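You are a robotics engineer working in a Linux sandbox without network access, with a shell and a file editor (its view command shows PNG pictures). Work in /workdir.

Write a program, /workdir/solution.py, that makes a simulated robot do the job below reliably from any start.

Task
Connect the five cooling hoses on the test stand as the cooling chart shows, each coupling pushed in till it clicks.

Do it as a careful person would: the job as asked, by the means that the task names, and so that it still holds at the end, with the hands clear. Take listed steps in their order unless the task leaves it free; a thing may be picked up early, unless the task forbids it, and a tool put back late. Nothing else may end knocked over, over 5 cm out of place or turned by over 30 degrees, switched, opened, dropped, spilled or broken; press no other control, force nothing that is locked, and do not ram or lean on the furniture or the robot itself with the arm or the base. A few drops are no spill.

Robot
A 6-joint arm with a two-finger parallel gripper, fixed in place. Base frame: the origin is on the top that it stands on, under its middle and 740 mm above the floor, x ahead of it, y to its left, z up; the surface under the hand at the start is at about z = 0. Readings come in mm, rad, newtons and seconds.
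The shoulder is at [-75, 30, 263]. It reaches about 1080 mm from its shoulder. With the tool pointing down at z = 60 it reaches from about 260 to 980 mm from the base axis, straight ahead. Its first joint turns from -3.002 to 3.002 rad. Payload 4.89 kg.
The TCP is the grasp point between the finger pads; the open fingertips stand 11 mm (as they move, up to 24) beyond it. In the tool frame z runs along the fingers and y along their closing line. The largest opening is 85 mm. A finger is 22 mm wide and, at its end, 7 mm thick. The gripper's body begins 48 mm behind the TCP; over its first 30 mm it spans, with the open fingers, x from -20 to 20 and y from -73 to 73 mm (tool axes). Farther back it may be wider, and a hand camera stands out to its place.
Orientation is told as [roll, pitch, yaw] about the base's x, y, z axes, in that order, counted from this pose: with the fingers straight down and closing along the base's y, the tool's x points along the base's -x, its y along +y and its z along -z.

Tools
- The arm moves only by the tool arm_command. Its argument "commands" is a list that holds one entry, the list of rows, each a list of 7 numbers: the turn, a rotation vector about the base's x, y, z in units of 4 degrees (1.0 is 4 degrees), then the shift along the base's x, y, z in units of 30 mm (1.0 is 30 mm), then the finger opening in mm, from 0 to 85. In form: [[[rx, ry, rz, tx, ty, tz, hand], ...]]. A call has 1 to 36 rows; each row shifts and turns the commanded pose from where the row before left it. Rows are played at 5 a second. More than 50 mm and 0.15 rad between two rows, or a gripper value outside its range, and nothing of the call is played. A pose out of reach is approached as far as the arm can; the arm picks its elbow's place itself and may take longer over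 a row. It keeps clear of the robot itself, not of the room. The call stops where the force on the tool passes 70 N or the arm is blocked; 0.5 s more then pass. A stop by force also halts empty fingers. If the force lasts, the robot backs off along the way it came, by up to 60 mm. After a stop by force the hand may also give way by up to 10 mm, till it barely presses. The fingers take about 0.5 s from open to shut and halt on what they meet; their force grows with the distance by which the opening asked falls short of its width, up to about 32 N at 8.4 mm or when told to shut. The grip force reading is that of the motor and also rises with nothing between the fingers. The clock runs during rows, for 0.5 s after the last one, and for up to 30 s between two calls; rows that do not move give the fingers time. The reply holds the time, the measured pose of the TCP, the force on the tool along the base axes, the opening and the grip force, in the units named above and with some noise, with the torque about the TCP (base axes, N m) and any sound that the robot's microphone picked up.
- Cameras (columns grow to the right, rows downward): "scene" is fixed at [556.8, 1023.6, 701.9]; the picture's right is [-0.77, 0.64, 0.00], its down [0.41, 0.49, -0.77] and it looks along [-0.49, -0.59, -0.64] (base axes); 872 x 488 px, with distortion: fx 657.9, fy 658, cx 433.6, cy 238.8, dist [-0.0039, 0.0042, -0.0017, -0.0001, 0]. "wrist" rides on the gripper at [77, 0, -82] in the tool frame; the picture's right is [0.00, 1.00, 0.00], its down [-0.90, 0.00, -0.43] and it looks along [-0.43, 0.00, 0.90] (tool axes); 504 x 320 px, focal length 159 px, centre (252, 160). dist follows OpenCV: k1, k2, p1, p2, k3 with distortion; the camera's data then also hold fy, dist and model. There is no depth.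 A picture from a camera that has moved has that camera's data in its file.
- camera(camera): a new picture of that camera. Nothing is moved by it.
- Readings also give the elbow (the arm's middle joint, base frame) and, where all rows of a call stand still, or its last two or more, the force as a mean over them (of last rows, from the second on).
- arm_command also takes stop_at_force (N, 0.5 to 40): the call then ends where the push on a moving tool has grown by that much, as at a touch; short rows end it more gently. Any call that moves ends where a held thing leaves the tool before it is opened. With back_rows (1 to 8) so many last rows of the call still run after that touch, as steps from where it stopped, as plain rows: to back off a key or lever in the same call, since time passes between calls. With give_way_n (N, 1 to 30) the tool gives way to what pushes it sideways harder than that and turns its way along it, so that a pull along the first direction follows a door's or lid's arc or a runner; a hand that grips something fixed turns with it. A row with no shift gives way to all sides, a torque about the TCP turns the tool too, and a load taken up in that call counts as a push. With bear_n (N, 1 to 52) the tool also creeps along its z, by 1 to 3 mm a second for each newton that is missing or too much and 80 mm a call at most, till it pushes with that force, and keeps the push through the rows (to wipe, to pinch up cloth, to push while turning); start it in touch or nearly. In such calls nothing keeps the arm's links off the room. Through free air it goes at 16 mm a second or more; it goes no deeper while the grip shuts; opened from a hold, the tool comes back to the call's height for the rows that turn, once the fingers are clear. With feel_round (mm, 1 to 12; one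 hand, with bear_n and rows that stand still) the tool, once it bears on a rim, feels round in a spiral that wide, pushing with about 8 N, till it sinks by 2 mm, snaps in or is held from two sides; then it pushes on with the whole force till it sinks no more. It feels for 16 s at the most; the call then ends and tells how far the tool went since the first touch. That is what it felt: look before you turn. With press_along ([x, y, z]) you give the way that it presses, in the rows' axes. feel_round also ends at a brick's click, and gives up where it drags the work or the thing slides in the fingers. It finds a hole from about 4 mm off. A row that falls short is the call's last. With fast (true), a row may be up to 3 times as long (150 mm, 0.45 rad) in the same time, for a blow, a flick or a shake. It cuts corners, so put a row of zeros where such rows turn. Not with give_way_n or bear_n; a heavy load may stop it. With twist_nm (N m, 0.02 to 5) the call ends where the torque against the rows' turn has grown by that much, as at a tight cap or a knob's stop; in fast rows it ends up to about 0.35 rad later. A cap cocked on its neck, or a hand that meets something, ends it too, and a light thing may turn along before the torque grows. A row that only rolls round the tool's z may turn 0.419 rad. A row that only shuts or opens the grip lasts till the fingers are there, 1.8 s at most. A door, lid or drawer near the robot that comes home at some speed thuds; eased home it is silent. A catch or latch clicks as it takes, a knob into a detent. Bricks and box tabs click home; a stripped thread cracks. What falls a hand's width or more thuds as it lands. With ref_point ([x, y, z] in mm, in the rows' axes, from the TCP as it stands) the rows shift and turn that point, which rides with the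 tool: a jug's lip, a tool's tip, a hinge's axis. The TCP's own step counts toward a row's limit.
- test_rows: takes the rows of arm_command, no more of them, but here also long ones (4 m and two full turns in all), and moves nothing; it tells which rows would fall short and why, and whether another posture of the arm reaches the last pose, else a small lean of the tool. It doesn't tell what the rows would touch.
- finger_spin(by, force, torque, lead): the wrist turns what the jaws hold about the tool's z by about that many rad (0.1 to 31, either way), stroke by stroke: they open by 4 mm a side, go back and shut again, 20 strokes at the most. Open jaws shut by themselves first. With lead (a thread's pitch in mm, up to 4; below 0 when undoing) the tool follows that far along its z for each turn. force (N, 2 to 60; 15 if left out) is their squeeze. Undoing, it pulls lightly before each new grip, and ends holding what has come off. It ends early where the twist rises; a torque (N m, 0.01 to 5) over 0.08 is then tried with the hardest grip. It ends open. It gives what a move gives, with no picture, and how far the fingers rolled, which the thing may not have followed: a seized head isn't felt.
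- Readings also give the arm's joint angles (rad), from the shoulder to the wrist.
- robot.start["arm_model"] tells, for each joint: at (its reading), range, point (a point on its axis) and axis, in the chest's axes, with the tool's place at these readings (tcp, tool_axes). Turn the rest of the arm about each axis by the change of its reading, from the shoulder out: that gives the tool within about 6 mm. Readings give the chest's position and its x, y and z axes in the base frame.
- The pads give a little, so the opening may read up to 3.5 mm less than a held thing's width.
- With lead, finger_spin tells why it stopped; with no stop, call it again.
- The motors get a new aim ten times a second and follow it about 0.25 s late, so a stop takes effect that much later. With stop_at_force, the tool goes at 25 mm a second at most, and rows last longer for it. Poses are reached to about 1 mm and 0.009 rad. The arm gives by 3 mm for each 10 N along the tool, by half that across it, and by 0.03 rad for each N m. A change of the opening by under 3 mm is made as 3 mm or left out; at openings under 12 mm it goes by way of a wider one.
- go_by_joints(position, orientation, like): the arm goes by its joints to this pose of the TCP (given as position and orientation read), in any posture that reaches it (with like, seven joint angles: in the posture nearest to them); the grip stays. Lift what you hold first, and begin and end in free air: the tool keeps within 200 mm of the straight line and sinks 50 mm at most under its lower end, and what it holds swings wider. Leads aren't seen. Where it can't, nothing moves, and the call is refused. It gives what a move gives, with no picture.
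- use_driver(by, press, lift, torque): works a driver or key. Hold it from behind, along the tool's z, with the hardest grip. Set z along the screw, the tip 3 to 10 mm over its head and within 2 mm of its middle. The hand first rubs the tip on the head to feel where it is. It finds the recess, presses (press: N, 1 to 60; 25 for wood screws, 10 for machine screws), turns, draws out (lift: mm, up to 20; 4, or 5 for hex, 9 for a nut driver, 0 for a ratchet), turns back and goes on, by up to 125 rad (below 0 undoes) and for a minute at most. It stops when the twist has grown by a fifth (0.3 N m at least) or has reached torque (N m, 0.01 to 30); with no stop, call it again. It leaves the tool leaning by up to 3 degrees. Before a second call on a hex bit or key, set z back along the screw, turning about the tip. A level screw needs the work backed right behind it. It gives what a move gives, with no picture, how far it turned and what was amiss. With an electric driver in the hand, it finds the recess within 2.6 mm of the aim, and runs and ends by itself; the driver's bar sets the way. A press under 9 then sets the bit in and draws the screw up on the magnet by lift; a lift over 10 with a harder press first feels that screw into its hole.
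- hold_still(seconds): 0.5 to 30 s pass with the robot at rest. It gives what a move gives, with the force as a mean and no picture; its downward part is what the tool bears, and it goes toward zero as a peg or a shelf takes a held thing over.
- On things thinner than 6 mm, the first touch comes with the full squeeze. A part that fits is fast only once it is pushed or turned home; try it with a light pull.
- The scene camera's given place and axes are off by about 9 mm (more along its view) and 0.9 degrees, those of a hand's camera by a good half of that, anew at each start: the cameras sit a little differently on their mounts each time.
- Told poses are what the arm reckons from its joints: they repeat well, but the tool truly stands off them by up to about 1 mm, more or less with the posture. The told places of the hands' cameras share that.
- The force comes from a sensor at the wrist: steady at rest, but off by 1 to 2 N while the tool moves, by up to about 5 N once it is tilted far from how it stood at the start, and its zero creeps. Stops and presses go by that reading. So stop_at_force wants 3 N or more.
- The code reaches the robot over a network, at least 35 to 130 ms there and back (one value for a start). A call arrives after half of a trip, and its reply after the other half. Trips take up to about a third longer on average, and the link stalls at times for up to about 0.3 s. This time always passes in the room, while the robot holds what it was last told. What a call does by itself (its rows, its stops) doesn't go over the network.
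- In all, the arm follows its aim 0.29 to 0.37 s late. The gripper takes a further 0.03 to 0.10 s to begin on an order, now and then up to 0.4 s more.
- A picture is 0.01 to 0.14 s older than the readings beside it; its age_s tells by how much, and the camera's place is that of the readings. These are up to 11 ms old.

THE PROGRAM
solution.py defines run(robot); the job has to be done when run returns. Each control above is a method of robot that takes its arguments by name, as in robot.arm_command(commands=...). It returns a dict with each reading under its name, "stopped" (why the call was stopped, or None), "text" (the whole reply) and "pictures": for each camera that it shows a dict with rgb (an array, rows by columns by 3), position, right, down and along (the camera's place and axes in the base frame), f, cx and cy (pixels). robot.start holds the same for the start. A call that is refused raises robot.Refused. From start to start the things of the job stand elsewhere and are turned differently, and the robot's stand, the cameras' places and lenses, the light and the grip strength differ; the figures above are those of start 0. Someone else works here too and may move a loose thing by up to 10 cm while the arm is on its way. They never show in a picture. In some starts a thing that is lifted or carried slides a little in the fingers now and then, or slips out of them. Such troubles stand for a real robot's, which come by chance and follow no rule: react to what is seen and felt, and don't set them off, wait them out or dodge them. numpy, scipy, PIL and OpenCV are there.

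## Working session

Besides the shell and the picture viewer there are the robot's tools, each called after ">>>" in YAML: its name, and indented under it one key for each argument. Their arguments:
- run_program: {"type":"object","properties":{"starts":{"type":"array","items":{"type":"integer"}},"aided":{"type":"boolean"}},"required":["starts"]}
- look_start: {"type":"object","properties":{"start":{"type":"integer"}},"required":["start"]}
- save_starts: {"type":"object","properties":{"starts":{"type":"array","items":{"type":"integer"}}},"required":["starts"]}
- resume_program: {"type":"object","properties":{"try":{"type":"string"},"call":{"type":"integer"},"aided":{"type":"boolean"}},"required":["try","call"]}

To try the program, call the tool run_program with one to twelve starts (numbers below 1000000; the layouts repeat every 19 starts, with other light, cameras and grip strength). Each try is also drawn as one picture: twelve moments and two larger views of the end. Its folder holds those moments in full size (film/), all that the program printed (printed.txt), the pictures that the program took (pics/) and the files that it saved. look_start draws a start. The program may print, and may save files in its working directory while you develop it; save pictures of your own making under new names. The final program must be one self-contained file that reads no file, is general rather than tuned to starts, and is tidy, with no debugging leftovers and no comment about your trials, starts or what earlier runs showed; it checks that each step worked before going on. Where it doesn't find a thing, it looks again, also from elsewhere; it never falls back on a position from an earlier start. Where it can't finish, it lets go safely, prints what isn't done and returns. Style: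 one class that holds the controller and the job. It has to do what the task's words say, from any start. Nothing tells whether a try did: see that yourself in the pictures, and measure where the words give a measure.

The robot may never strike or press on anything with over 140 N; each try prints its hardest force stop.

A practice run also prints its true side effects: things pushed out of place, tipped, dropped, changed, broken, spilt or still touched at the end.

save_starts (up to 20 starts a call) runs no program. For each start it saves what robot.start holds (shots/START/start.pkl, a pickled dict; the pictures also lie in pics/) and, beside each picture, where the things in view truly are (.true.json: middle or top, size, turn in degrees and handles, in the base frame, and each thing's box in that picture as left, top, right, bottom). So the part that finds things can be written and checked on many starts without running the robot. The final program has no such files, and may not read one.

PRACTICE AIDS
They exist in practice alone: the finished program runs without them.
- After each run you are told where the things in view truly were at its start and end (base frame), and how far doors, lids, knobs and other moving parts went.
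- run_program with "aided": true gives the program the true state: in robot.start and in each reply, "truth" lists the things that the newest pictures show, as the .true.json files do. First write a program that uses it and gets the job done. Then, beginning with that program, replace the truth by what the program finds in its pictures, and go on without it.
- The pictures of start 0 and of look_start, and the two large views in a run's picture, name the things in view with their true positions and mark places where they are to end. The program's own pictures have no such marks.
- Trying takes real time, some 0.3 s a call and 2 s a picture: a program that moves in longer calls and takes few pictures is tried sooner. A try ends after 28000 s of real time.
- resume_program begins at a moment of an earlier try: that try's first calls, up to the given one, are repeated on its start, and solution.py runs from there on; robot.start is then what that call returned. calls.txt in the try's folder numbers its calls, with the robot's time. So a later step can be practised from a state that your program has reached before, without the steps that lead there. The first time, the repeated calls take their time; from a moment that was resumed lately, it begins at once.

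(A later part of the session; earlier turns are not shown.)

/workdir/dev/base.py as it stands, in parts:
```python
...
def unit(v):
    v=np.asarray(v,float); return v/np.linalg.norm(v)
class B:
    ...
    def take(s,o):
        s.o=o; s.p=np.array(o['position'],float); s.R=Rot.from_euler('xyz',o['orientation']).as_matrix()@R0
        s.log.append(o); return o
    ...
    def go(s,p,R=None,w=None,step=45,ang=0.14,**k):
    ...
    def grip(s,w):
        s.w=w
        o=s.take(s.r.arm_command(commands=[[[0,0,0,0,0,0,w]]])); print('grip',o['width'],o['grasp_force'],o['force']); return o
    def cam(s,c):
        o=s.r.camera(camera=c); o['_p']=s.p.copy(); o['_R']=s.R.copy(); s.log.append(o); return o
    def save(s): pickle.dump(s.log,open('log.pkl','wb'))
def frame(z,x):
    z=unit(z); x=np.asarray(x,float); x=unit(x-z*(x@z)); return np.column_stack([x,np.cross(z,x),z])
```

>>> run_program:
  starts: [5]
  aided: true

```text
start 5: the program ran to its end; ended at 14 s after 19 calls; force stops 0; side effects: none; picture: runs/002_start5/film.png
truly, at the start (base frame, mm): blue hose middle [439.0, -116.0, 4.0]; blue coupling middle [257.0, -115.0, 7.0], turned -174.0 degrees; blue coupling middle [622.0, -116.0, 7.0], turned -175.0 degrees; yellow hose middle [433.0, -364.0, 4.0]; yellow coupling middle [275.0, -364.0, 7.0], turned -148.0 degrees; yellow coupling middle [590.0, -364.0, 7.0], turned -147.0 degrees; green hose middle [396.0, -74.0, 4.0]; green coupling middle [213.0, -72.0, 7.0], turned -173.0 degrees; green coupling middle [578.0, -77.0, 7.0], turned -170.0 degrees; white hose middle [410.0, -331.0, 4.0]; white coupling middle [263.0, -331.0, 7.0], turned -46.0 degrees; white coupling middle [558.0, -331.0, 7.0], turned -52.0 degrees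; red hose middle [368.0, -278.0, 4.0]; red coupling middle [186.0, -283.0, 7.0], turned -171.0 degrees; red coupling middle [551.0, -274.0, 7.0], turned -175.0 degrees; cooling chart middle [494.0, 107.0, 133.0], turned 19.0 degrees
truly, at the end (base frame, mm): blue hose middle [439.0, -116.0, 4.0]; blue coupling middle [257.0, -115.0, 7.0], turned -174.0 degrees; blue coupling middle [622.0, -116.0, 7.0], turned -175.0 degrees; yellow hose middle [433.0, -364.0, 4.0]; yellow coupling middle [275.0, -364.0, 7.0], turned -148.0 degrees; yellow coupling middle [590.0, -364.0, 7.0], turned -147.0 degrees; green hose middle [396.0, -74.0, 4.0]; green coupling middle [213.0, -72.0, 7.0], turned -173.0 degrees; green coupling middle [578.0, -77.0, 7.0], turned -170.0 degrees; white hose middle [410.0, -331.0, 4.0]; white coupling middle [263.0, -331.0, 7.0], turned -46.0 degrees; white coupling middle [558.0, -331.0, 7.0], turned -52.0 degrees; red hose middle [368.0, -278.0, 4.0]; red coupling middle [186.0, -283.0, 7.0], turned -171.0 degrees; red coupling middle [551.0, -274.0, 7.0], turned -175.0 degrees; cooling chart middle [494.0, 107.0, 133.0], turned 19.0 degrees
go [ 450 -200  250] -> [ 449.3 -200.2  249.3] angerr 0.004 F [0.6, -0.1, 0.6] w 85.1 0.0 t 2.1
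time: 2.1
position: [449.3, -200.2, 249.3]
orientation: [0.002, -0.002, 0.0]
force: [0.6, -0.1, 0.6]
torque: [0.02, 0.09, 0.0]
width: 85.1
grasp_force: 0.0
joint angles: [-0.787, -0.054, 0.0, 2.149, 2.094, 1.567, -0.789]
elbow: [49.0, 21.0, 686.9]
joints allow a turn about the tool's z of: [3.84, -2.269]
chest position: [0.1, -0.0, 263.1]
chest axes: [[1.0, -0.0001, 0.0], [0.0001, 1.0, 0.0], [0.0, 0.0, 1.0]]
dict_keys(['stopped', 'text', 'time', 'position', 'orientation', 'force', 'torque', 'width', 'grasp_force', 'joint angles', 'elbow', "joints allow a turn about the tool's z of", 'chest position', 'chest axes', 'truth', 'pictures']) []
taken dict_keys(['stopped', 'text', 'taken', 'truth', 'pictures', '_p', '_R'])
go [ 300 -200  100] -> [ 300.1 -200.   100.6] angerr 0.007 F [0.4, -1.0, 0.9] w 85.1 0.0 t 3.9
go [ 420 -200  100] -> [ 420.5 -200.4   99.3] angerr 0.004 F [0.1, -1.1, 0.5] w 85.1 0.1 t 5.3
go [ 540 -200  100] -> [ 540.5 -199.8  100.8] angerr 0.005 F [0.3, -0.9, 0.7] w 85.1 0.0 t 6.6
go [ 500 -200  150] -> [ 499.1 -200.1  149.4] angerr 0.007 F [0.9, -1.1, 0.8] w 85.1 0.1 t 7.7
every row is in reach
go [ 450 -260  150] -> [ 449.9 -260.6  149.4] angerr 0.006 F [1.2, 0.1, 1.0] w 85.1 0.0 t 11.2
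go [ 450 -260   90] -> [ 450.1 -259.9   90.3] angerr 0.005 F [1.7, 0.3, 1.7] w 85.1 0.0 t 12.4
go [ 280 -260   90] -> [ 280.3 -259.5   89.4] angerr 0.008 F [2.2, 0.2, 1.5] w 85.1 0.1 t 14.0
```

```bash
cd /workdir && ls -R runs/002_start5 | head -50; cat runs/002_start5/calls.txt; python3 -c "
import pickle,cv2,numpy as np
L=pickle.load(open('runs/002_start5/log.pkl','rb'))
ims=[o['pictures']['wrist']['rgb'][...,::-1] for o in L[1:] if 'wrist' in o['pictures']]
ims=[cv2.resize(i,None,fx=2,fy=2,interpolation=cv2.INTER_CUBIC) for i in ims[1:]]
cv2.imwrite('v/a.png',np.vstack([np.hstack(ims[i*2:i*2+2]) for i in range(3)]))
"
```

```text
runs/002_start5:
calls.txt
film
film.png
log.pkl
pics
printed.txt
solution.py

runs/002_start5/film:
00_0s.png
01_5s.png
02_5s.png
03_11s.png
04_11s.png
05_11s.png
06_11s.png
07_13s.png
08_13s.png
09_14s.png
10_14s.png
11_14s.png

runs/002_start5/pics:
000_scene.json
000_scene.png
000_wrist.json
000_wrist.png
002_wrist.json
002_wrist.png
004_wrist.json
004_wrist.png
007_wrist.json
007_wrist.png
009_wrist.json
009_wrist.png
014_wrist.json
014_wrist.png
015_scene.json
015_scene.png
017_wrist.json
017_wrist.png
018_scene.json
018_scene.png
020_wrist.json
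020_wrist.png
021_scene.json
021_scene.png
1 2.1 s arm_command
2 2.2 s camera
3 3.9 s arm_command
4 3.9 s camera
5 5.3 s arm_command
6 5.3 s camera
7 6.6 s arm_command
8 6.6 s camera
9 7.7 s arm_command
10 7.8 s test_rows
11 11.2 s arm_command
12 11.3 s camera
13 11.3 s camera
14 12.4 s arm_command
15 12.5 s camera
16 12.5 s camera
17 14.0 s arm_command
18 14.1 s camera
19 14.1 s camera
```

View /workdir/v/a.png

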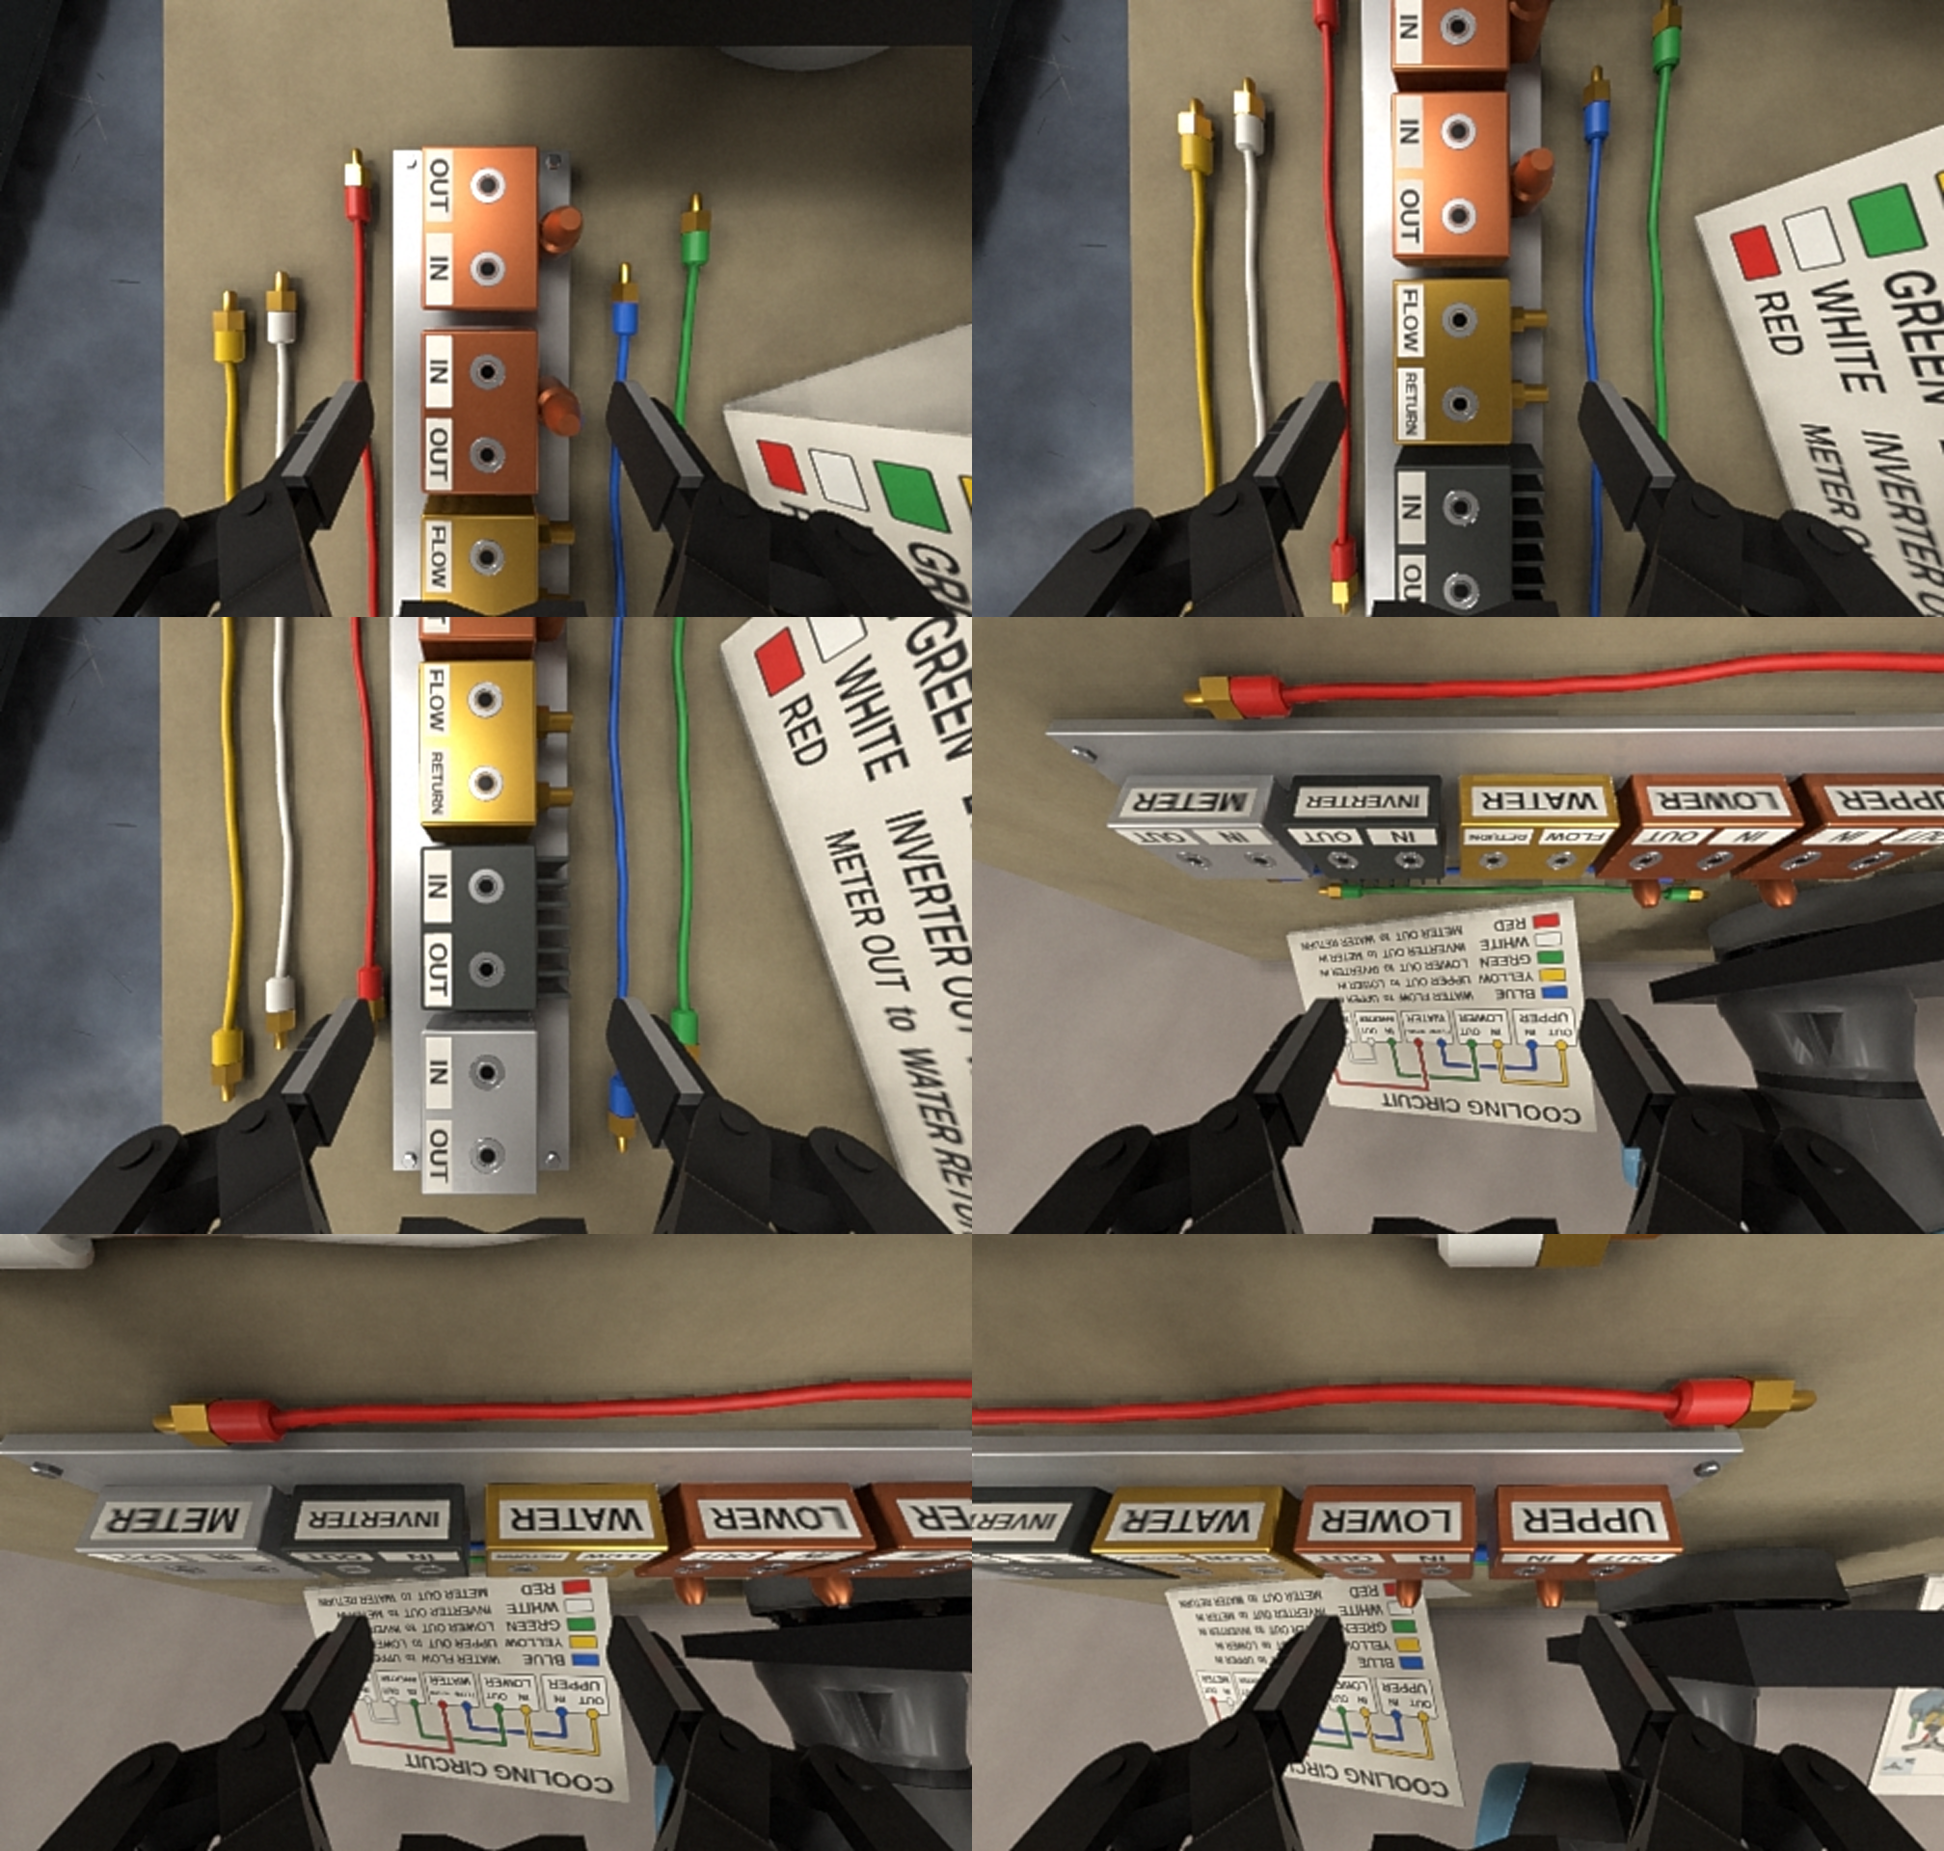

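View /workdir/runs/002_start5/film.png

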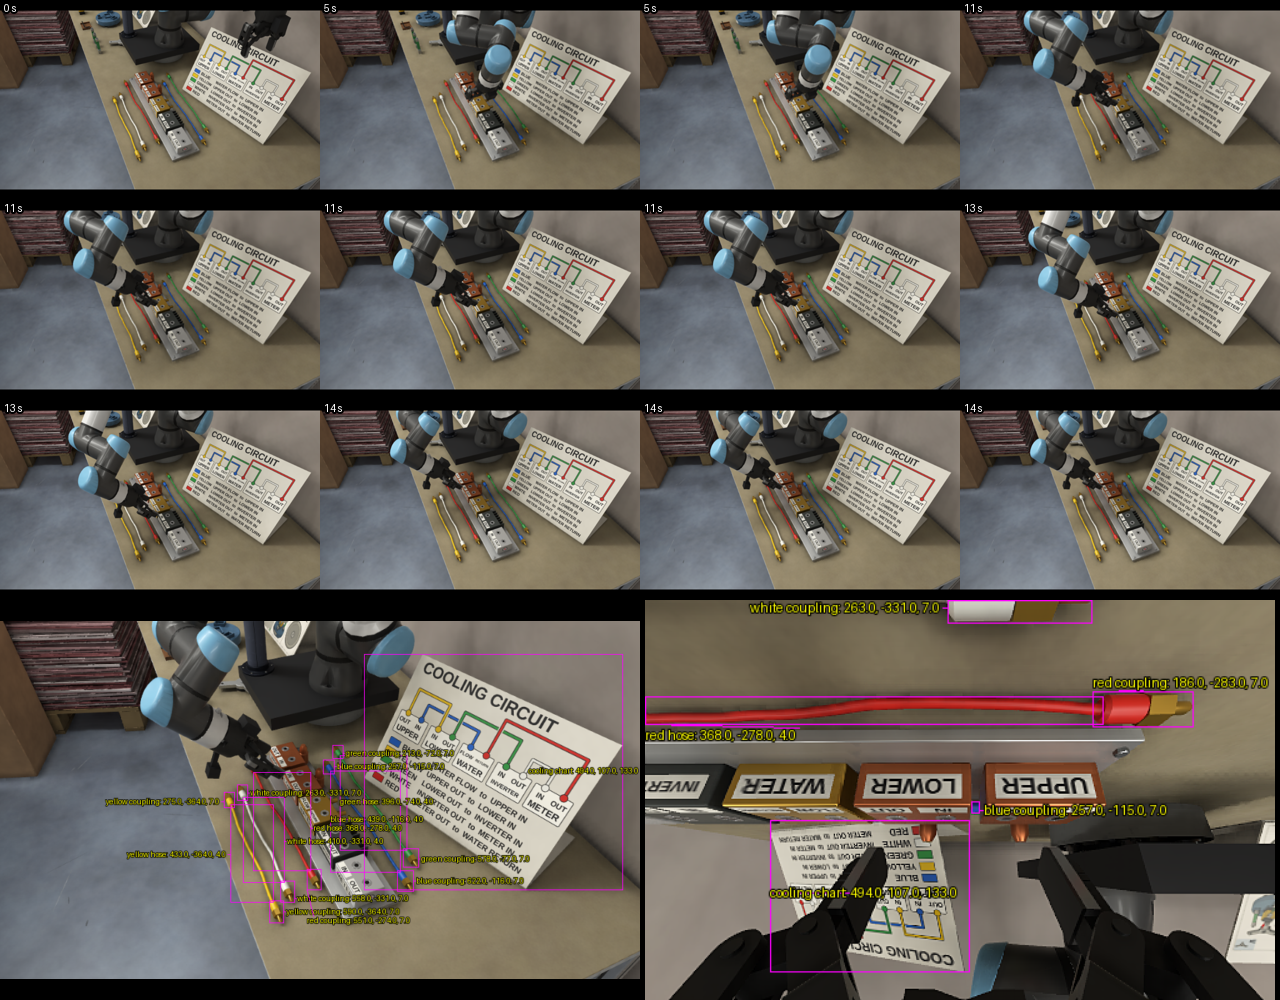

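```bash
cd /workdir && cat > dev/u.py <<'EOF'
import pickle,cv2,numpy as np,json,glob,os
from scipy.spatial.transform import Rotation as Rot
def load(run):
    d=sorted(glob.glob(f'/workdir/runs/{int(run):03d}_*'))[0]
    return pickle.load(open(d+'/log.pkl','rb'))
def pics(L,c): return [dict(o['pictures'][c],_p=o.get('_p'),_R=o.get('_R'),truth=o.get('truth')) for o in L if c in o.get('pictures',{})]
def camR(p): return np.column_stack([p['right'],p['down'],p['along']])
def ray(p,u,v):
    d=camR(p)@np.array([(u-p['cx'])/p['f'],(v-p['cy'])/p['f'],1]); return d/np.linalg.norm(d)
def proj(p,X):
    q=(np.asarray(X,float)-p['position'])@camR(p); return np.stack([q[...,0]/q[...,2]*p['f']+p['cx'],q[...,1]/q[...,2]*p['f']+p['cy']],-1)
def onz(p,u,v,z):
    d=ray(p,u,v); return p['position']+d*(z-p['position'][2])/d[2]
def tri(ps,uvs):
    A=np.zeros((3,3));b=np.zeros(3)
    for p,uv in zip(ps,uvs):
        d=ray(p,*uv);M=np.eye(3)-np.outer(d,d);A+=M;b+=M@p['position']
    return np.linalg.solve(A,b)
def sheet(ims,cols,path,scale=1,labels=None):
    ims=[cv2.resize(np.ascontiguousarray(i[...,::-1]),None,fx=scale,fy=scale,interpolation=cv2.INTER_CUBIC if scale>1 else cv2.INTER_AREA) for i in ims]
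    h=max(i.shape[0] for i in ims);w=max(i.shape[1] for i in ims)
    rows=(len(ims)+cols-1)//cols
    out=np.zeros((h*rows,w*cols,3),np.uint8)
    for k,i in enumerate(ims):
        cv2.putText(i,str(labels[k] if labels else k),(4,18),0,0.6,(255,0,255),2)
        out[k//cols*h:k//cols*h+i.shape[0],k%cols*w:k%cols*w+i.shape[1]]=i
    cv2.imwrite(path,out)
EOF
python3 -c "
import sys; sys.path.insert(0,'dev')
from u import *
np.set_printoptions(precision=1,suppress=True)
P=pics(load(2),'wrist')
k=2016/1970/2
def f(i,u,v):
    return ((u*2016/1970-(i%2)*1008)/2-0.25,(v*2016/1970-(i//2)*640)/2-0.25)
print('p2',tri([P[2],P[3]],[f(0,493,376),f(1,1478,133)]))
print('p3',tri([P[2],P[3]],[f(0,492,461),f(1,1478,218)]))
print('p4',tri([P[2],P[3],P[4]],[f(0,492,564),f(1,1479,324),f(2,491,709)]))
print('p5',tri([P[3],P[4]],[f(1,1479,409),f(2,492,793)]))
print('p6',tri([P[3],P[4]],[f(1,1480,514),f(2,492,898)]))
print('p7',tri([P[3],P[4]],[f(1,1480,598),f(2,492,983)]))
z=48
for n,(i,u,v) in dict(p0=(0,494,187),p1=(0,493,272),p2=(0,493,376),p8=(2,493,1087),p9=(2,493,1171),b0=(0,428,150),b1=(0,543,150),b2=(0,543,314),b3=(0,428,335)).items(): print(n,onz(P[2+i],*f(i,u,v),z))
for n,(i,u,v) in dict(c0=(0,398,153),c1=(0,577,153),c2=(2,399,1186),c3=(2,577,1186)).items(): print(n,onz(P[2+i],*f(i,u,v),10))
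for n,(i,u,v) in dict(tip=(0,233,294),nut=(0,233,313),sl=(0,232,337),end=(0,232,366),edge=(0,165,300)).items(): print(n,onz(P[2+i],*f(i,u,v),7.5))
for n,(i,u,v) in dict(plate=(0,461,46),pl2=(0,454,0)).items(): print(n,onz(P[2+i],*f(i,u,v),70),onz(P[2+i],*f(i,u,v),100))
ims=[P[2]['rgb'][60:200,90:300],P[6]['rgb'][40:180,40:250]]
sheet(ims,2,'v/a.png',4)
"

```

```text
p2 [ 297.1 -200.5   53.3]
p3 [ 339.1 -200.6   53.7]
p4 [ 391.1 -200.5   52.8]
p5 [ 433.2 -200.4   53.1]
p6 [ 485.4 -200.3   52.3]
p7 [ 528.1 -200.4   51.2]
p0 [ 201.  -200.5   48. ]
p1 [ 244.7 -200.8   48. ]
p2 [ 298.2 -200.4   48. ]
p8 [ 581.9 -200.3   48. ]
p9 [ 624.9 -200.4   48. ]
b0 [ 182.1 -234.6   48. ]
b1 [ 181.9 -175.5   48. ]
b2 [ 266.1 -174.9   48. ]
b3 [ 277.3 -234.    48. ]
c0 [ 164.1 -262.    10. ]
c1 [ 163.7 -148.    10. ]
c2 [ 662.6 -260.2   10. ]
c3 [ 662.7 -147.2   10. ]
tip [ 254.5 -369.1    7.5]
nut [ 266.8 -369.1    7.5]
sl [ 282.3 -369.6    7.5]
end [ 301.1 -369.5    7.5]
edge [ 258.6 -413.3    7.5]
plate [ 147.5 -215.4   70. ] [ 173.4 -212.   100. ]
pl2 [ 127.1 -218.7   70. ] [ 157.5 -214.6  100. ]
```

View /workdir/v/a.png

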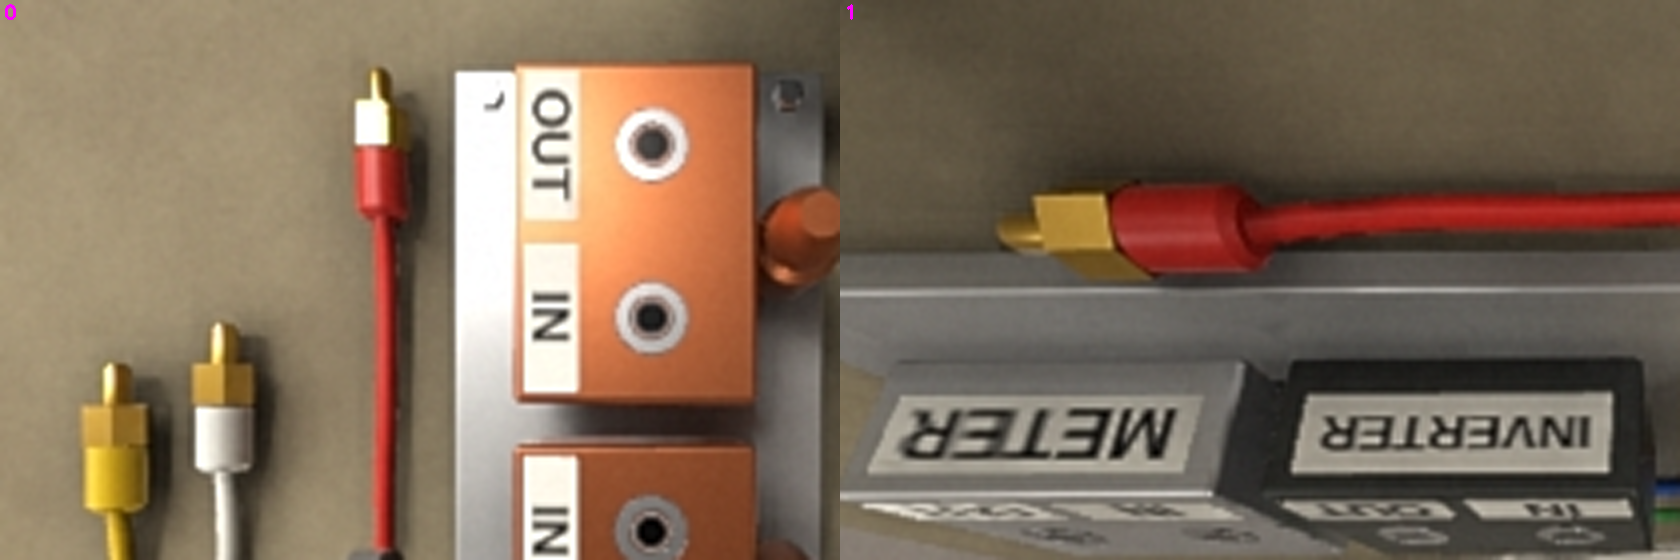

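```bash
cd /workdir && cat >> dev/base.py <<'EOF'
UP=np.array([0,0,1.])
def toolR(a,n,beta):
    a=unit(a); n=np.asarray(n,float); n=unit(n-a*(n@a)); b=np.radians(beta)
    return frame(np.cos(b)*a-np.sin(b)*n, np.sin(b)*a+np.cos(b)*n)
def Gtool(beta,h=6.0):
    b=np.radians(beta); return np.array([-11+h*np.cos(b),0,23.5-h*np.sin(b)])
def show(o,col):
    for t in o['truth']:
        if t['name'].startswith(col): print('   ',{k:v for k,v in t.items() if k not in('box','size')})
def path(b,G,wps,step=30,ang=0.12,**k):
    """rows that move tool point G through (point,R) waypoints"""
    rows=[]; p=b.p.copy(); R=b.R.copy()
    for (g,Rn) in wps:
        g0=p+R@G; rv=Rot.from_matrix(Rn@R.T).as_rotvec(); R00=R
        n=max(1,int(np.ceil(max(np.linalg.norm(g-g0)/step,np.linalg.norm(rv)/ang))))
        for i in range(1,n+1):
            Ri=Rot.from_rotvec(rv*i/n).as_matrix()@R00; pi=g0+(g-g0)*i/n-Ri@G
            rows.append([float(x) for x in list(np.degrees(rv/n)/4)+list((pi-p)/30)+[b.w]]); p=pi; R=Ri
    while rows:
        o=b.take(b.r.arm_command(commands=[rows[:36]],**k)); rows=rows[36:]
        if o['stopped']: print('STOP',o['stopped']); break
    print('path',np.round(wps[-1][0],1),'->',np.round(b.p+b.R@G,1),'angerr',round(np.linalg.norm(Rot.from_matrix(wps[-1][1]@b.R.T).as_rotvec()),3),'F',o['force'],o['torque'],'w',o['width'],o['grasp_force'],'t',o['time'],o['joint angles'],o.get('sound',''))
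    return o
EOF
cat dev/base.py > solution.py && cat >> solution.py <<'EOF'
def run(robot):
    b=B(robot); A=np.array
    try:
        b.go([450,-200,250]); beta=45; G=Gtool(beta)
        a=A([-1.,0,0]); g=A([257,-115,7.5])-a*13.5
        R=toolR(a,UP,beta); b.w=32
        Rm=frame([0,0,-1],[-1,0,0])
        path(b,G,[(g+UP*90,R)]); b.cam('wrist')
        path(b,G,[(g+UP*20,R)]); b.cam('wrist')
        path(b,G,[(g,R)],step=8); b.cam('wrist');b.cam('scene')
        b.grip(0); b.cam('wrist')
        path(b,G,[(g+UP*100,R)]); b.cam('wrist'); show(b.cam('scene'),'blue')
        port=A([244.5,-200.6,51])
        R1=toolR(-UP,[-1,-1,0],beta); R2=toolR(-UP,[0,-1,0],beta)
        path(b,G,[(port+UP*90,R2)]); b.cam('wrist'); show(b.cam('scene'),'blue')
        path(b,G,[(port+UP*42,R2)]); b.cam('wrist'); show(b.cam('scene'),'blue')
        for i in range(12):
            o=path(b,G,[(b.p+b.R@G-UP*2.5,R2)]); print(o['text'].split('\n')[-1],[k for k in o if 'sound' in k or 'heard' in k])
            if o['force'][2]>25: break
        print(o['text'])
        b.cam('wrist'); show(b.cam('scene'),'blue')
        b.grip(32); b.cam('wrist')
        path(b,G,[(b.p+b.R@G-R2[:,2]*80,R2)]); b.cam('wrist'); show(b.cam('scene'),'blue')
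        path(b,G,[(A([350,-300,250]),R2)]); b.cam('wrist'); show(b.cam('scene'),'blue')
    finally:
        b.save()
EOF
```

```text
(no output)
```

>>> run_program:
  starts: [5]
  aided: true

```text
start 5: the program ran to its end; ended at 31 s after 41 calls; force stops 1, the hardest at 70 N; side effects: none; picture: runs/003_start5/film.png
truly, at the start (base frame, mm): blue hose middle [439.0, -116.0, 4.0]; blue coupling middle [257.0, -115.0, 7.0], turned -174.0 degrees; blue coupling middle [622.0, -116.0, 7.0], turned -175.0 degrees; yellow hose middle [433.0, -364.0, 4.0]; yellow coupling middle [275.0, -364.0, 7.0], turned -148.0 degrees; yellow coupling middle [590.0, -364.0, 7.0], turned -147.0 degrees; green hose middle [396.0, -74.0, 4.0]; green coupling middle [213.0, -72.0, 7.0], turned -173.0 degrees; green coupling middle [578.0, -77.0, 7.0], turned -170.0 degrees; white hose middle [410.0, -331.0, 4.0]; white coupling middle [263.0, -331.0, 7.0], turned -46.0 degrees; white coupling middle [558.0, -331.0, 7.0], turned -52.0 degrees; red hose middle [368.0, -278.0, 4.0]; red coupling middle [186.0, -283.0, 7.0], turned -171.0 degrees; red coupling middle [551.0, -274.0, 7.0], turned -175.0 degrees; cooling chart middle [494.0, 107.0, 133.0], turned 19.0 degrees
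truly, at the end (base frame, mm): blue hose middle [439.0, -116.0, 4.0]; blue coupling middle [257.0, -115.0, 7.0], turned -174.0 degrees; blue coupling middle [622.0, -116.0, 7.0], turned -175.0 degrees; yellow hose middle [433.0, -364.0, 4.0]; yellow coupling middle [275.0, -364.0, 7.0], turned -148.0 degrees; yellow coupling middle [590.0, -364.0, 7.0], turned -147.0 degrees; green hose middle [396.0, -74.0, 4.0]; green coupling middle [213.0, -72.0, 7.0], turned -173.0 degrees; green coupling middle [578.0, -77.0, 7.0], turned -170.0 degrees; white hose middle [410.0, -331.0, 4.0]; white coupling middle [263.0, -331.0, 7.0], turned -46.0 degrees; white coupling middle [558.0, -331.0, 7.0], turned -52.0 degrees; red hose middle [368.0, -278.0, 4.0]; red coupling middle [186.0, -283.0, 7.0], turned -171.0 degrees; red coupling middle [551.0, -274.0, 7.0], turned -175.0 degrees
] 
stops so far: 1, the hardest at 70 N []
path [ 244.6 -199.9   66.1] -> [ 244.6 -199.9   65.1] angerr 0.009 F [1.5, 0.5, 1.6] [-0.17, 0.12, 0.16] w 0.0 26.6 t 25.1 [-1.438, 0.363, 0.0, 2.279, 1.866, 1.487, -3.047] 
stops so far: 1, the hardest at 70 N []
path [ 244.6 -199.9   62.6] -> [ 244.5 -199.8   63. ] angerr 0.006 F [1.4, 0.5, 1.4] [-0.14, 0.11, 0.16] w 0.0 27.6 t 26.0 [-1.449, 0.37, 0.0, 2.281, 1.869, 1.478, -3.056] 
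stops so far: 1, the hardest at 70 N []
time: 26.0
position: [244.4, -218.2, 71.8]
orientation: [-0.007, -0.785, 1.572]
force: [1.4, 0.5, 1.4]
torque: [-0.14, 0.11, 0.16]
width: 0.0
grasp_force: 27.6
joint angles: [-1.449, 0.37, 0.0, 2.281, 1.869, 1.478, -3.056]
elbow: [86.2, -152.0, 659.0]
joints allow a turn about the tool's z of: [6.109, 0.0]
chest position: [0.1, -0.0, 263.1]
chest axes: [[1.0, 0.0, 0.0], [0.0, 1.0, 0.0], [0.0, 0.0, 1.0]]
stops so far: 1, the hardest at 70 N
    {'name': 'blue hose', 'centre': [439.0, -116.0, 4.0], 'corners': [[277.0, -115.0, 7.0], [277.0, -115.0, 7.0], [601.0, -116.0, 7.0], [601.0, -116.0, 7.0]], 'top_z': 7.0}
    {'name': 'blue coupling', 'centre': [257.0, -115.0, 7.0], 'yaw': -174.0, 'tilt': 90, 'foot_top_z': [0.0, 15.0]}
    {'name': 'blue coupling', 'centre': [622.0, -116.0, 7.0], 'yaw': -175.0, 'tilt': 90, 'foot_top_z': [0.0, 15.0]}
grip 32.0 0.1 [1.4, 0.6, 1.7]
path [ 244.5 -256.5  119.5] -> [ 244.4 -256.9  120.2] angerr 0.005 F [1.4, 0.4, 1.1] [-0.09, 0.1, 0.15] w 32.0 0.0 t 28.5 [-1.461, 0.323, 0.0, 2.101, 1.642, 1.492, -3.058] 
    {'name': 'blue hose', 'centre': [439.0, -116.0, 4.0], 'corners': [[277.0, -115.0, 7.0], [277.0, -115.0, 7.0], [601.0, -116.0, 7.0], [601.0, -116.0, 7.0]], 'top_z': 7.0}
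    {'name': 'blue coupling', 'centre': [257.0, -115.0, 7.0], 'yaw': -174.0, 'tilt': 90, 'foot_top_z': [0.0, 15.0]}
    {'name': 'blue coupling', 'centre': [622.0, -116.0, 7.0], 'yaw': -175.0, 'tilt': 90, 'foot_top_z': [0.0, 15.0]}
path [ 350 -300  250] -> [ 349.6 -299.6  249.5] angerr 0.007 F [1.6, 0.5, 1.1] [-0.12, 0.12, 0.18] w 32.0 0.1 t 30.6 [-1.271, 0.305, 0.0, 1.714, 1.255, 1.367, -2.927] 
    {'name': 'blue hose', 'centre': [439.0, -116.0, 4.0], 'corners': [[277.0, -115.0, 7.0], [277.0, -115.0, 7.0], [601.0, -116.0, 7.0], [601.0, -116.0, 7.0]], 'top_z': 7.0}
    {'name': 'blue coupling', 'centre': [257.0, -115.0, 7.0], 'yaw': -174.0, 'tilt': 90, 'foot_top_z': [0.0, 15.0]}
    {'name': 'blue coupling', 'centre': [622.0, -116.0, 7.0], 'yaw': -175.0, 'tilt': 90, 'foot_top_z': [0.0, 15.0]}
```

```bash
cd /workdir && head -12 runs/003_start5/printed.txt; python3 -c "
import sys; sys.path.insert(0,'dev')
from u import *
L=load(3)
sheet([p['rgb'] for p in pics(L,'wrist')[1:5]]+[p['rgb'] for p in pics(L,'scene')[1:3]],2,'v/a.png',1)
"
```

```text
go [ 450 -200  250] -> [ 449.3 -200.2  249.3] angerr 0.004 F [0.6, -0.1, 0.6] w 85.1 0.0 t 2.1
path [ 270.5 -115.    97.5] -> [ 270.8 -114.9   97.8] angerr 0.003 F [0.2, -1.9, 1.1] [0.18, -0.12, -0.23] w 32.3 0.1 t 4.6 [-0.621, 0.216, 0.0, 2.344, 1.88, 1.995, -0.468] 
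path [ 270.5 -115.    27.5] -> [ 270.5 -115.1   28.3] angerr 0.006 F [-0.8, -1.1, 1.8] [0.05, -0.09, -0.22] w 32.0 0.1 t 5.9 [-0.62, 0.426, 0.0, 2.374, 2.117, 1.998, -0.469] 
STOP stopped in row 3: the force on the tool passed its limit at 70 N (the readings are from after the stop); the commanded pose is now the measured one
path [ 270.5 -115.     7.5] -> [ 269.3 -115.8   22.1] angerr 0.059 F [0.4, -1.5, 0.7] [0.15, -0.01, -0.2] w 32.3 0.1 t 7.2 [-0.62, 0.426, 0.0, 2.405, 2.189, 2.002, -0.442] 
grip 0.0 26.8 [0.6, -1.5, 1.0]
path [ 270.5 -115.   107.5] -> [ 269.9 -115.1  107.4] angerr 0.004 F [0.6, -1.6, 0.8] [0.13, -0.03, -0.22] w 0.0 27.0 t 9.8 [-0.621, 0.19, 0.0, 2.339, 1.847, 1.997, -0.471] 
    {'name': 'blue hose', 'centre': [439.0, -116.0, 4.0], 'corners': [[277.0, -115.0, 7.0], [277.0, -115.0, 7.0], [601.0, -116.0, 7.0], [601.0, -116.0, 7.0]], 'top_z': 7.0}
    {'name': 'blue coupling', 'centre': [257.0, -115.0, 7.0], 'yaw': -174.0, 'tilt': 90, 'foot_top_z': [0.0, 15.0]}
    {'name': 'blue coupling', 'centre': [622.0, -116.0, 7.0], 'yaw': -175.0, 'tilt': 90, 'foot_top_z': [0.0, 15.0]}
path [ 244.5 -200.6  141. ] -> [ 245.  -201.1  141.1] angerr 0.005 F [2.0, 0.6, 1.3] [-0.11, 0.14, 0.22] w 0.0 27.0 t 14.2 [-1.44, 0.182, 0.0, 2.22, 1.618, 1.484, -3.053] 
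    {'name': 'blue hose', 'centre': [439.0, -116.0, 4.0], 'corners': [[277.0, -115.0, 7.0], [277.0, -115.0, 7.0], [601.0, -116.0, 7.0], [601.0, -116.0, 7.0]], 'top_z': 7.0}
```

View /workdir/v/a.png

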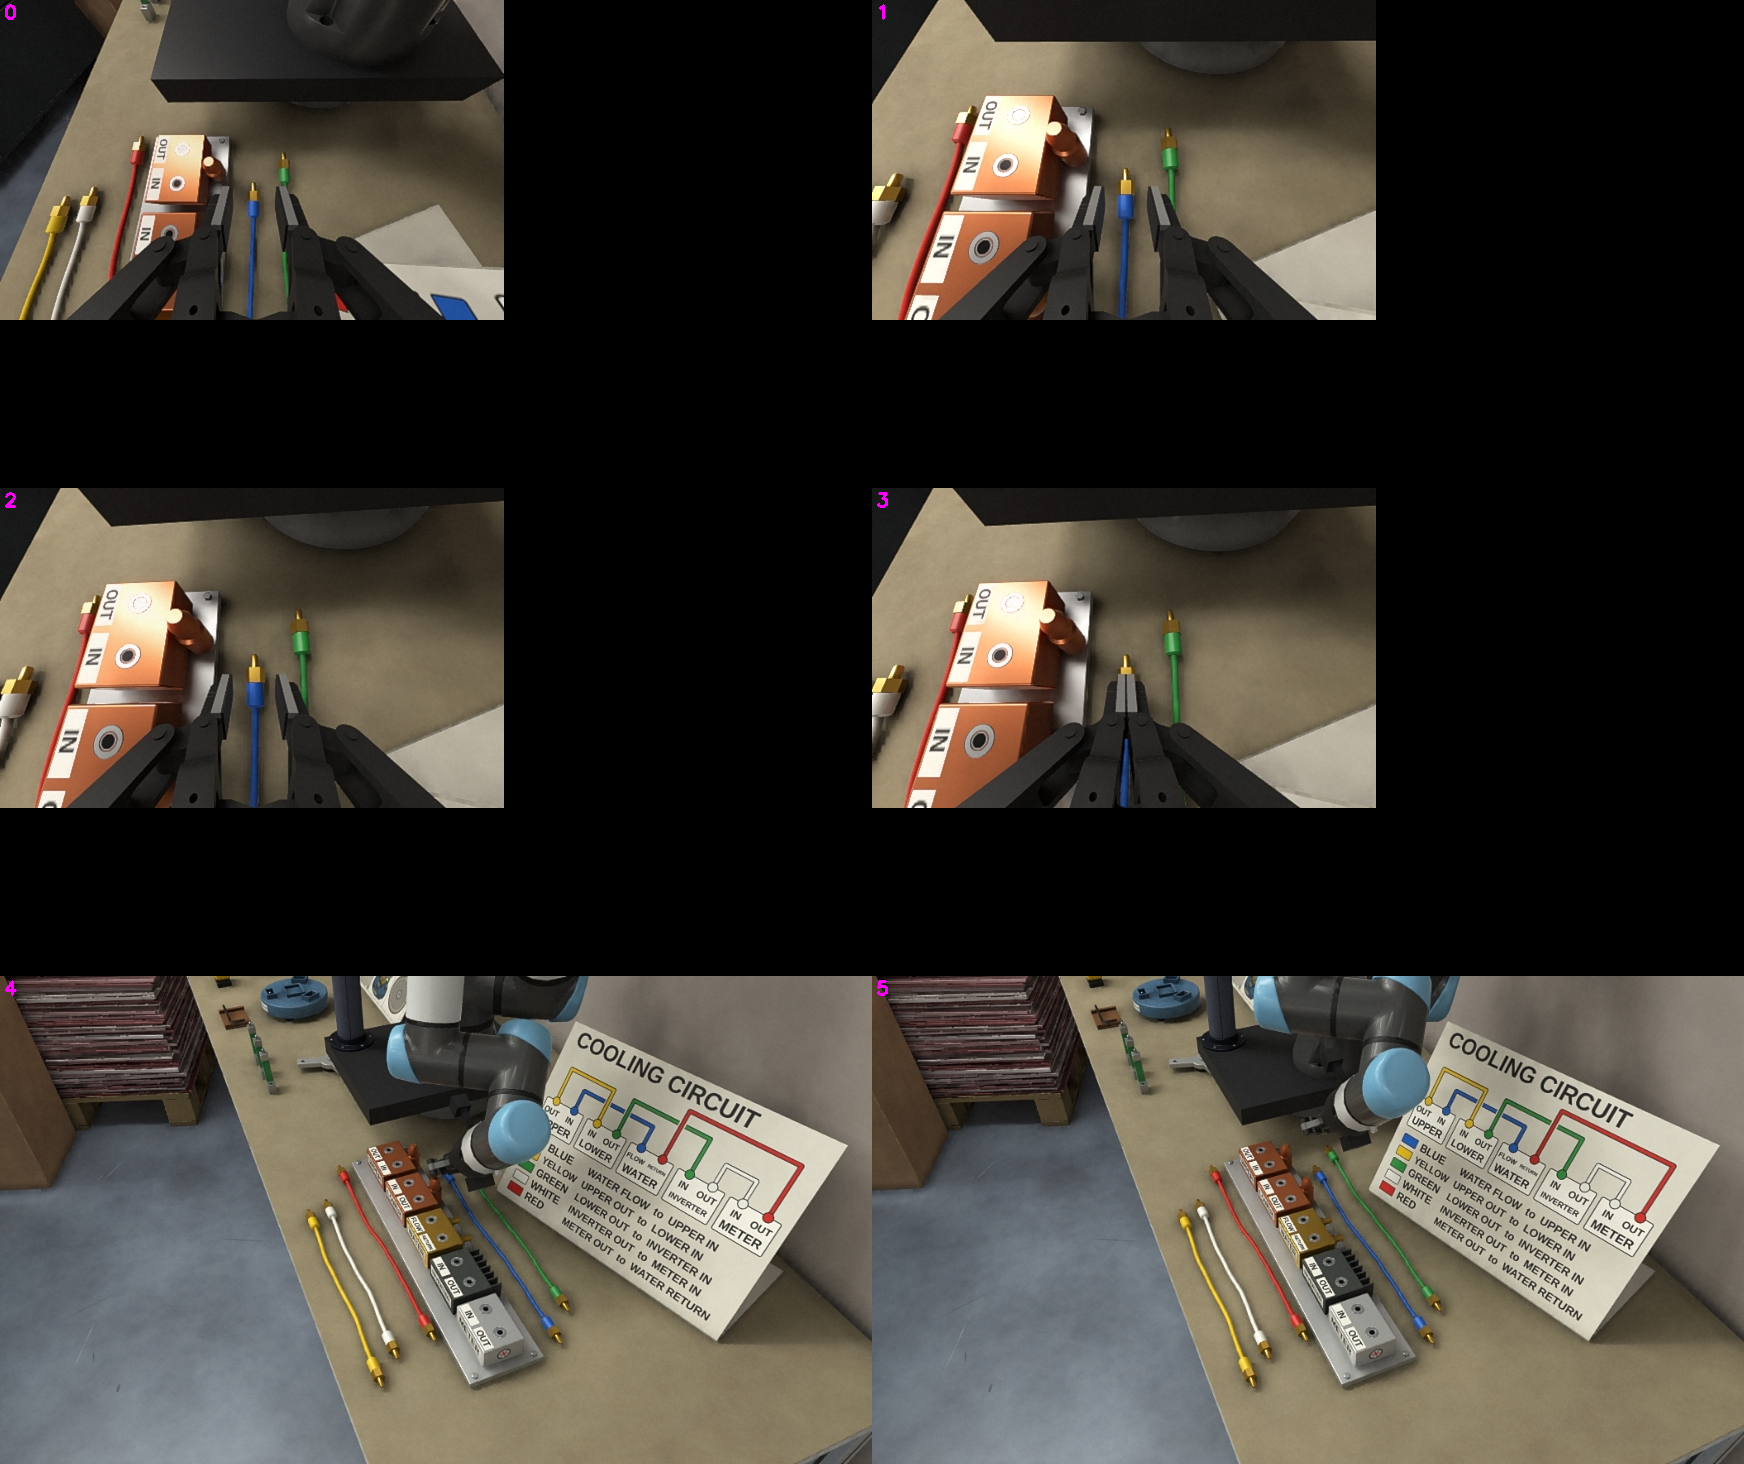

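```bash
cd /workdir && cat >> dev/base.py <<'EOF'
def toolH(a,n,beta):
    return toolR(a,n,beta)@np.diag([-1.,-1,1])
def GtoolH(beta,h=6.0):
    if beta==90: return np.array([0,0,23.5-h])
    return Gtool(beta,h)*np.array([-1,1,1])
EOF
cat dev/base.py > solution.py && cat >> solution.py <<'EOF'
def run(robot):
    b=B(robot); A=np.array
    try:
        b.go([450,-200,250]); beta=90; G=GtoolH(beta)
        a=A([1.,0,0]); g=A([551,-274,7.5])-a*13.5
        R=toolH(a,UP,beta); b.w=28
        path(b,G,[(g+UP*60,R)]); b.cam('wrist')
        path(b,G,[(g+UP*15,R)]); 
        path(b,G,[(g,R)],step=8,stop_at_force=10); b.cam('wrist');b.cam('scene')
        b.grip(0); b.cam('wrist')
        path(b,G,[(g+UP*120,R)]); b.cam('wrist'); show(b.cam('scene'),'red')
        port=A([621,-200.5,51])
        R2=toolH(-UP,[0,-1,0],beta)
        path(b,G,[(port+UP*90,R2)]); b.cam('wrist'); show(b.cam('scene'),'red')
        path(b,G,[(port+UP*42,R2)]); b.cam('wrist'); show(b.cam('scene'),'red')
        for i in range(12):
            o=path(b,G,[(b.p+b.R@G-UP*2.5,R2)]); print(o['text'].split('\n')[-1],[k for k in o if 'sound' in k or 'heard' in k])
            if o['force'][2]>25: break
        print(o['text'])
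        b.cam('wrist'); show(b.cam('scene'),'red')
        b.grip(28); b.cam('wrist')
        path(b,G,[(b.p+b.R@G-R2[:,2]*80,R2)]); b.cam('wrist'); show(b.cam('scene'),'red')
        path(b,G,[(A([500,-400,250]),R2)]); b.cam('wrist'); show(b.cam('scene'),'red')
    finally:
        b.save()
EOF
```

```text
(no output)
```

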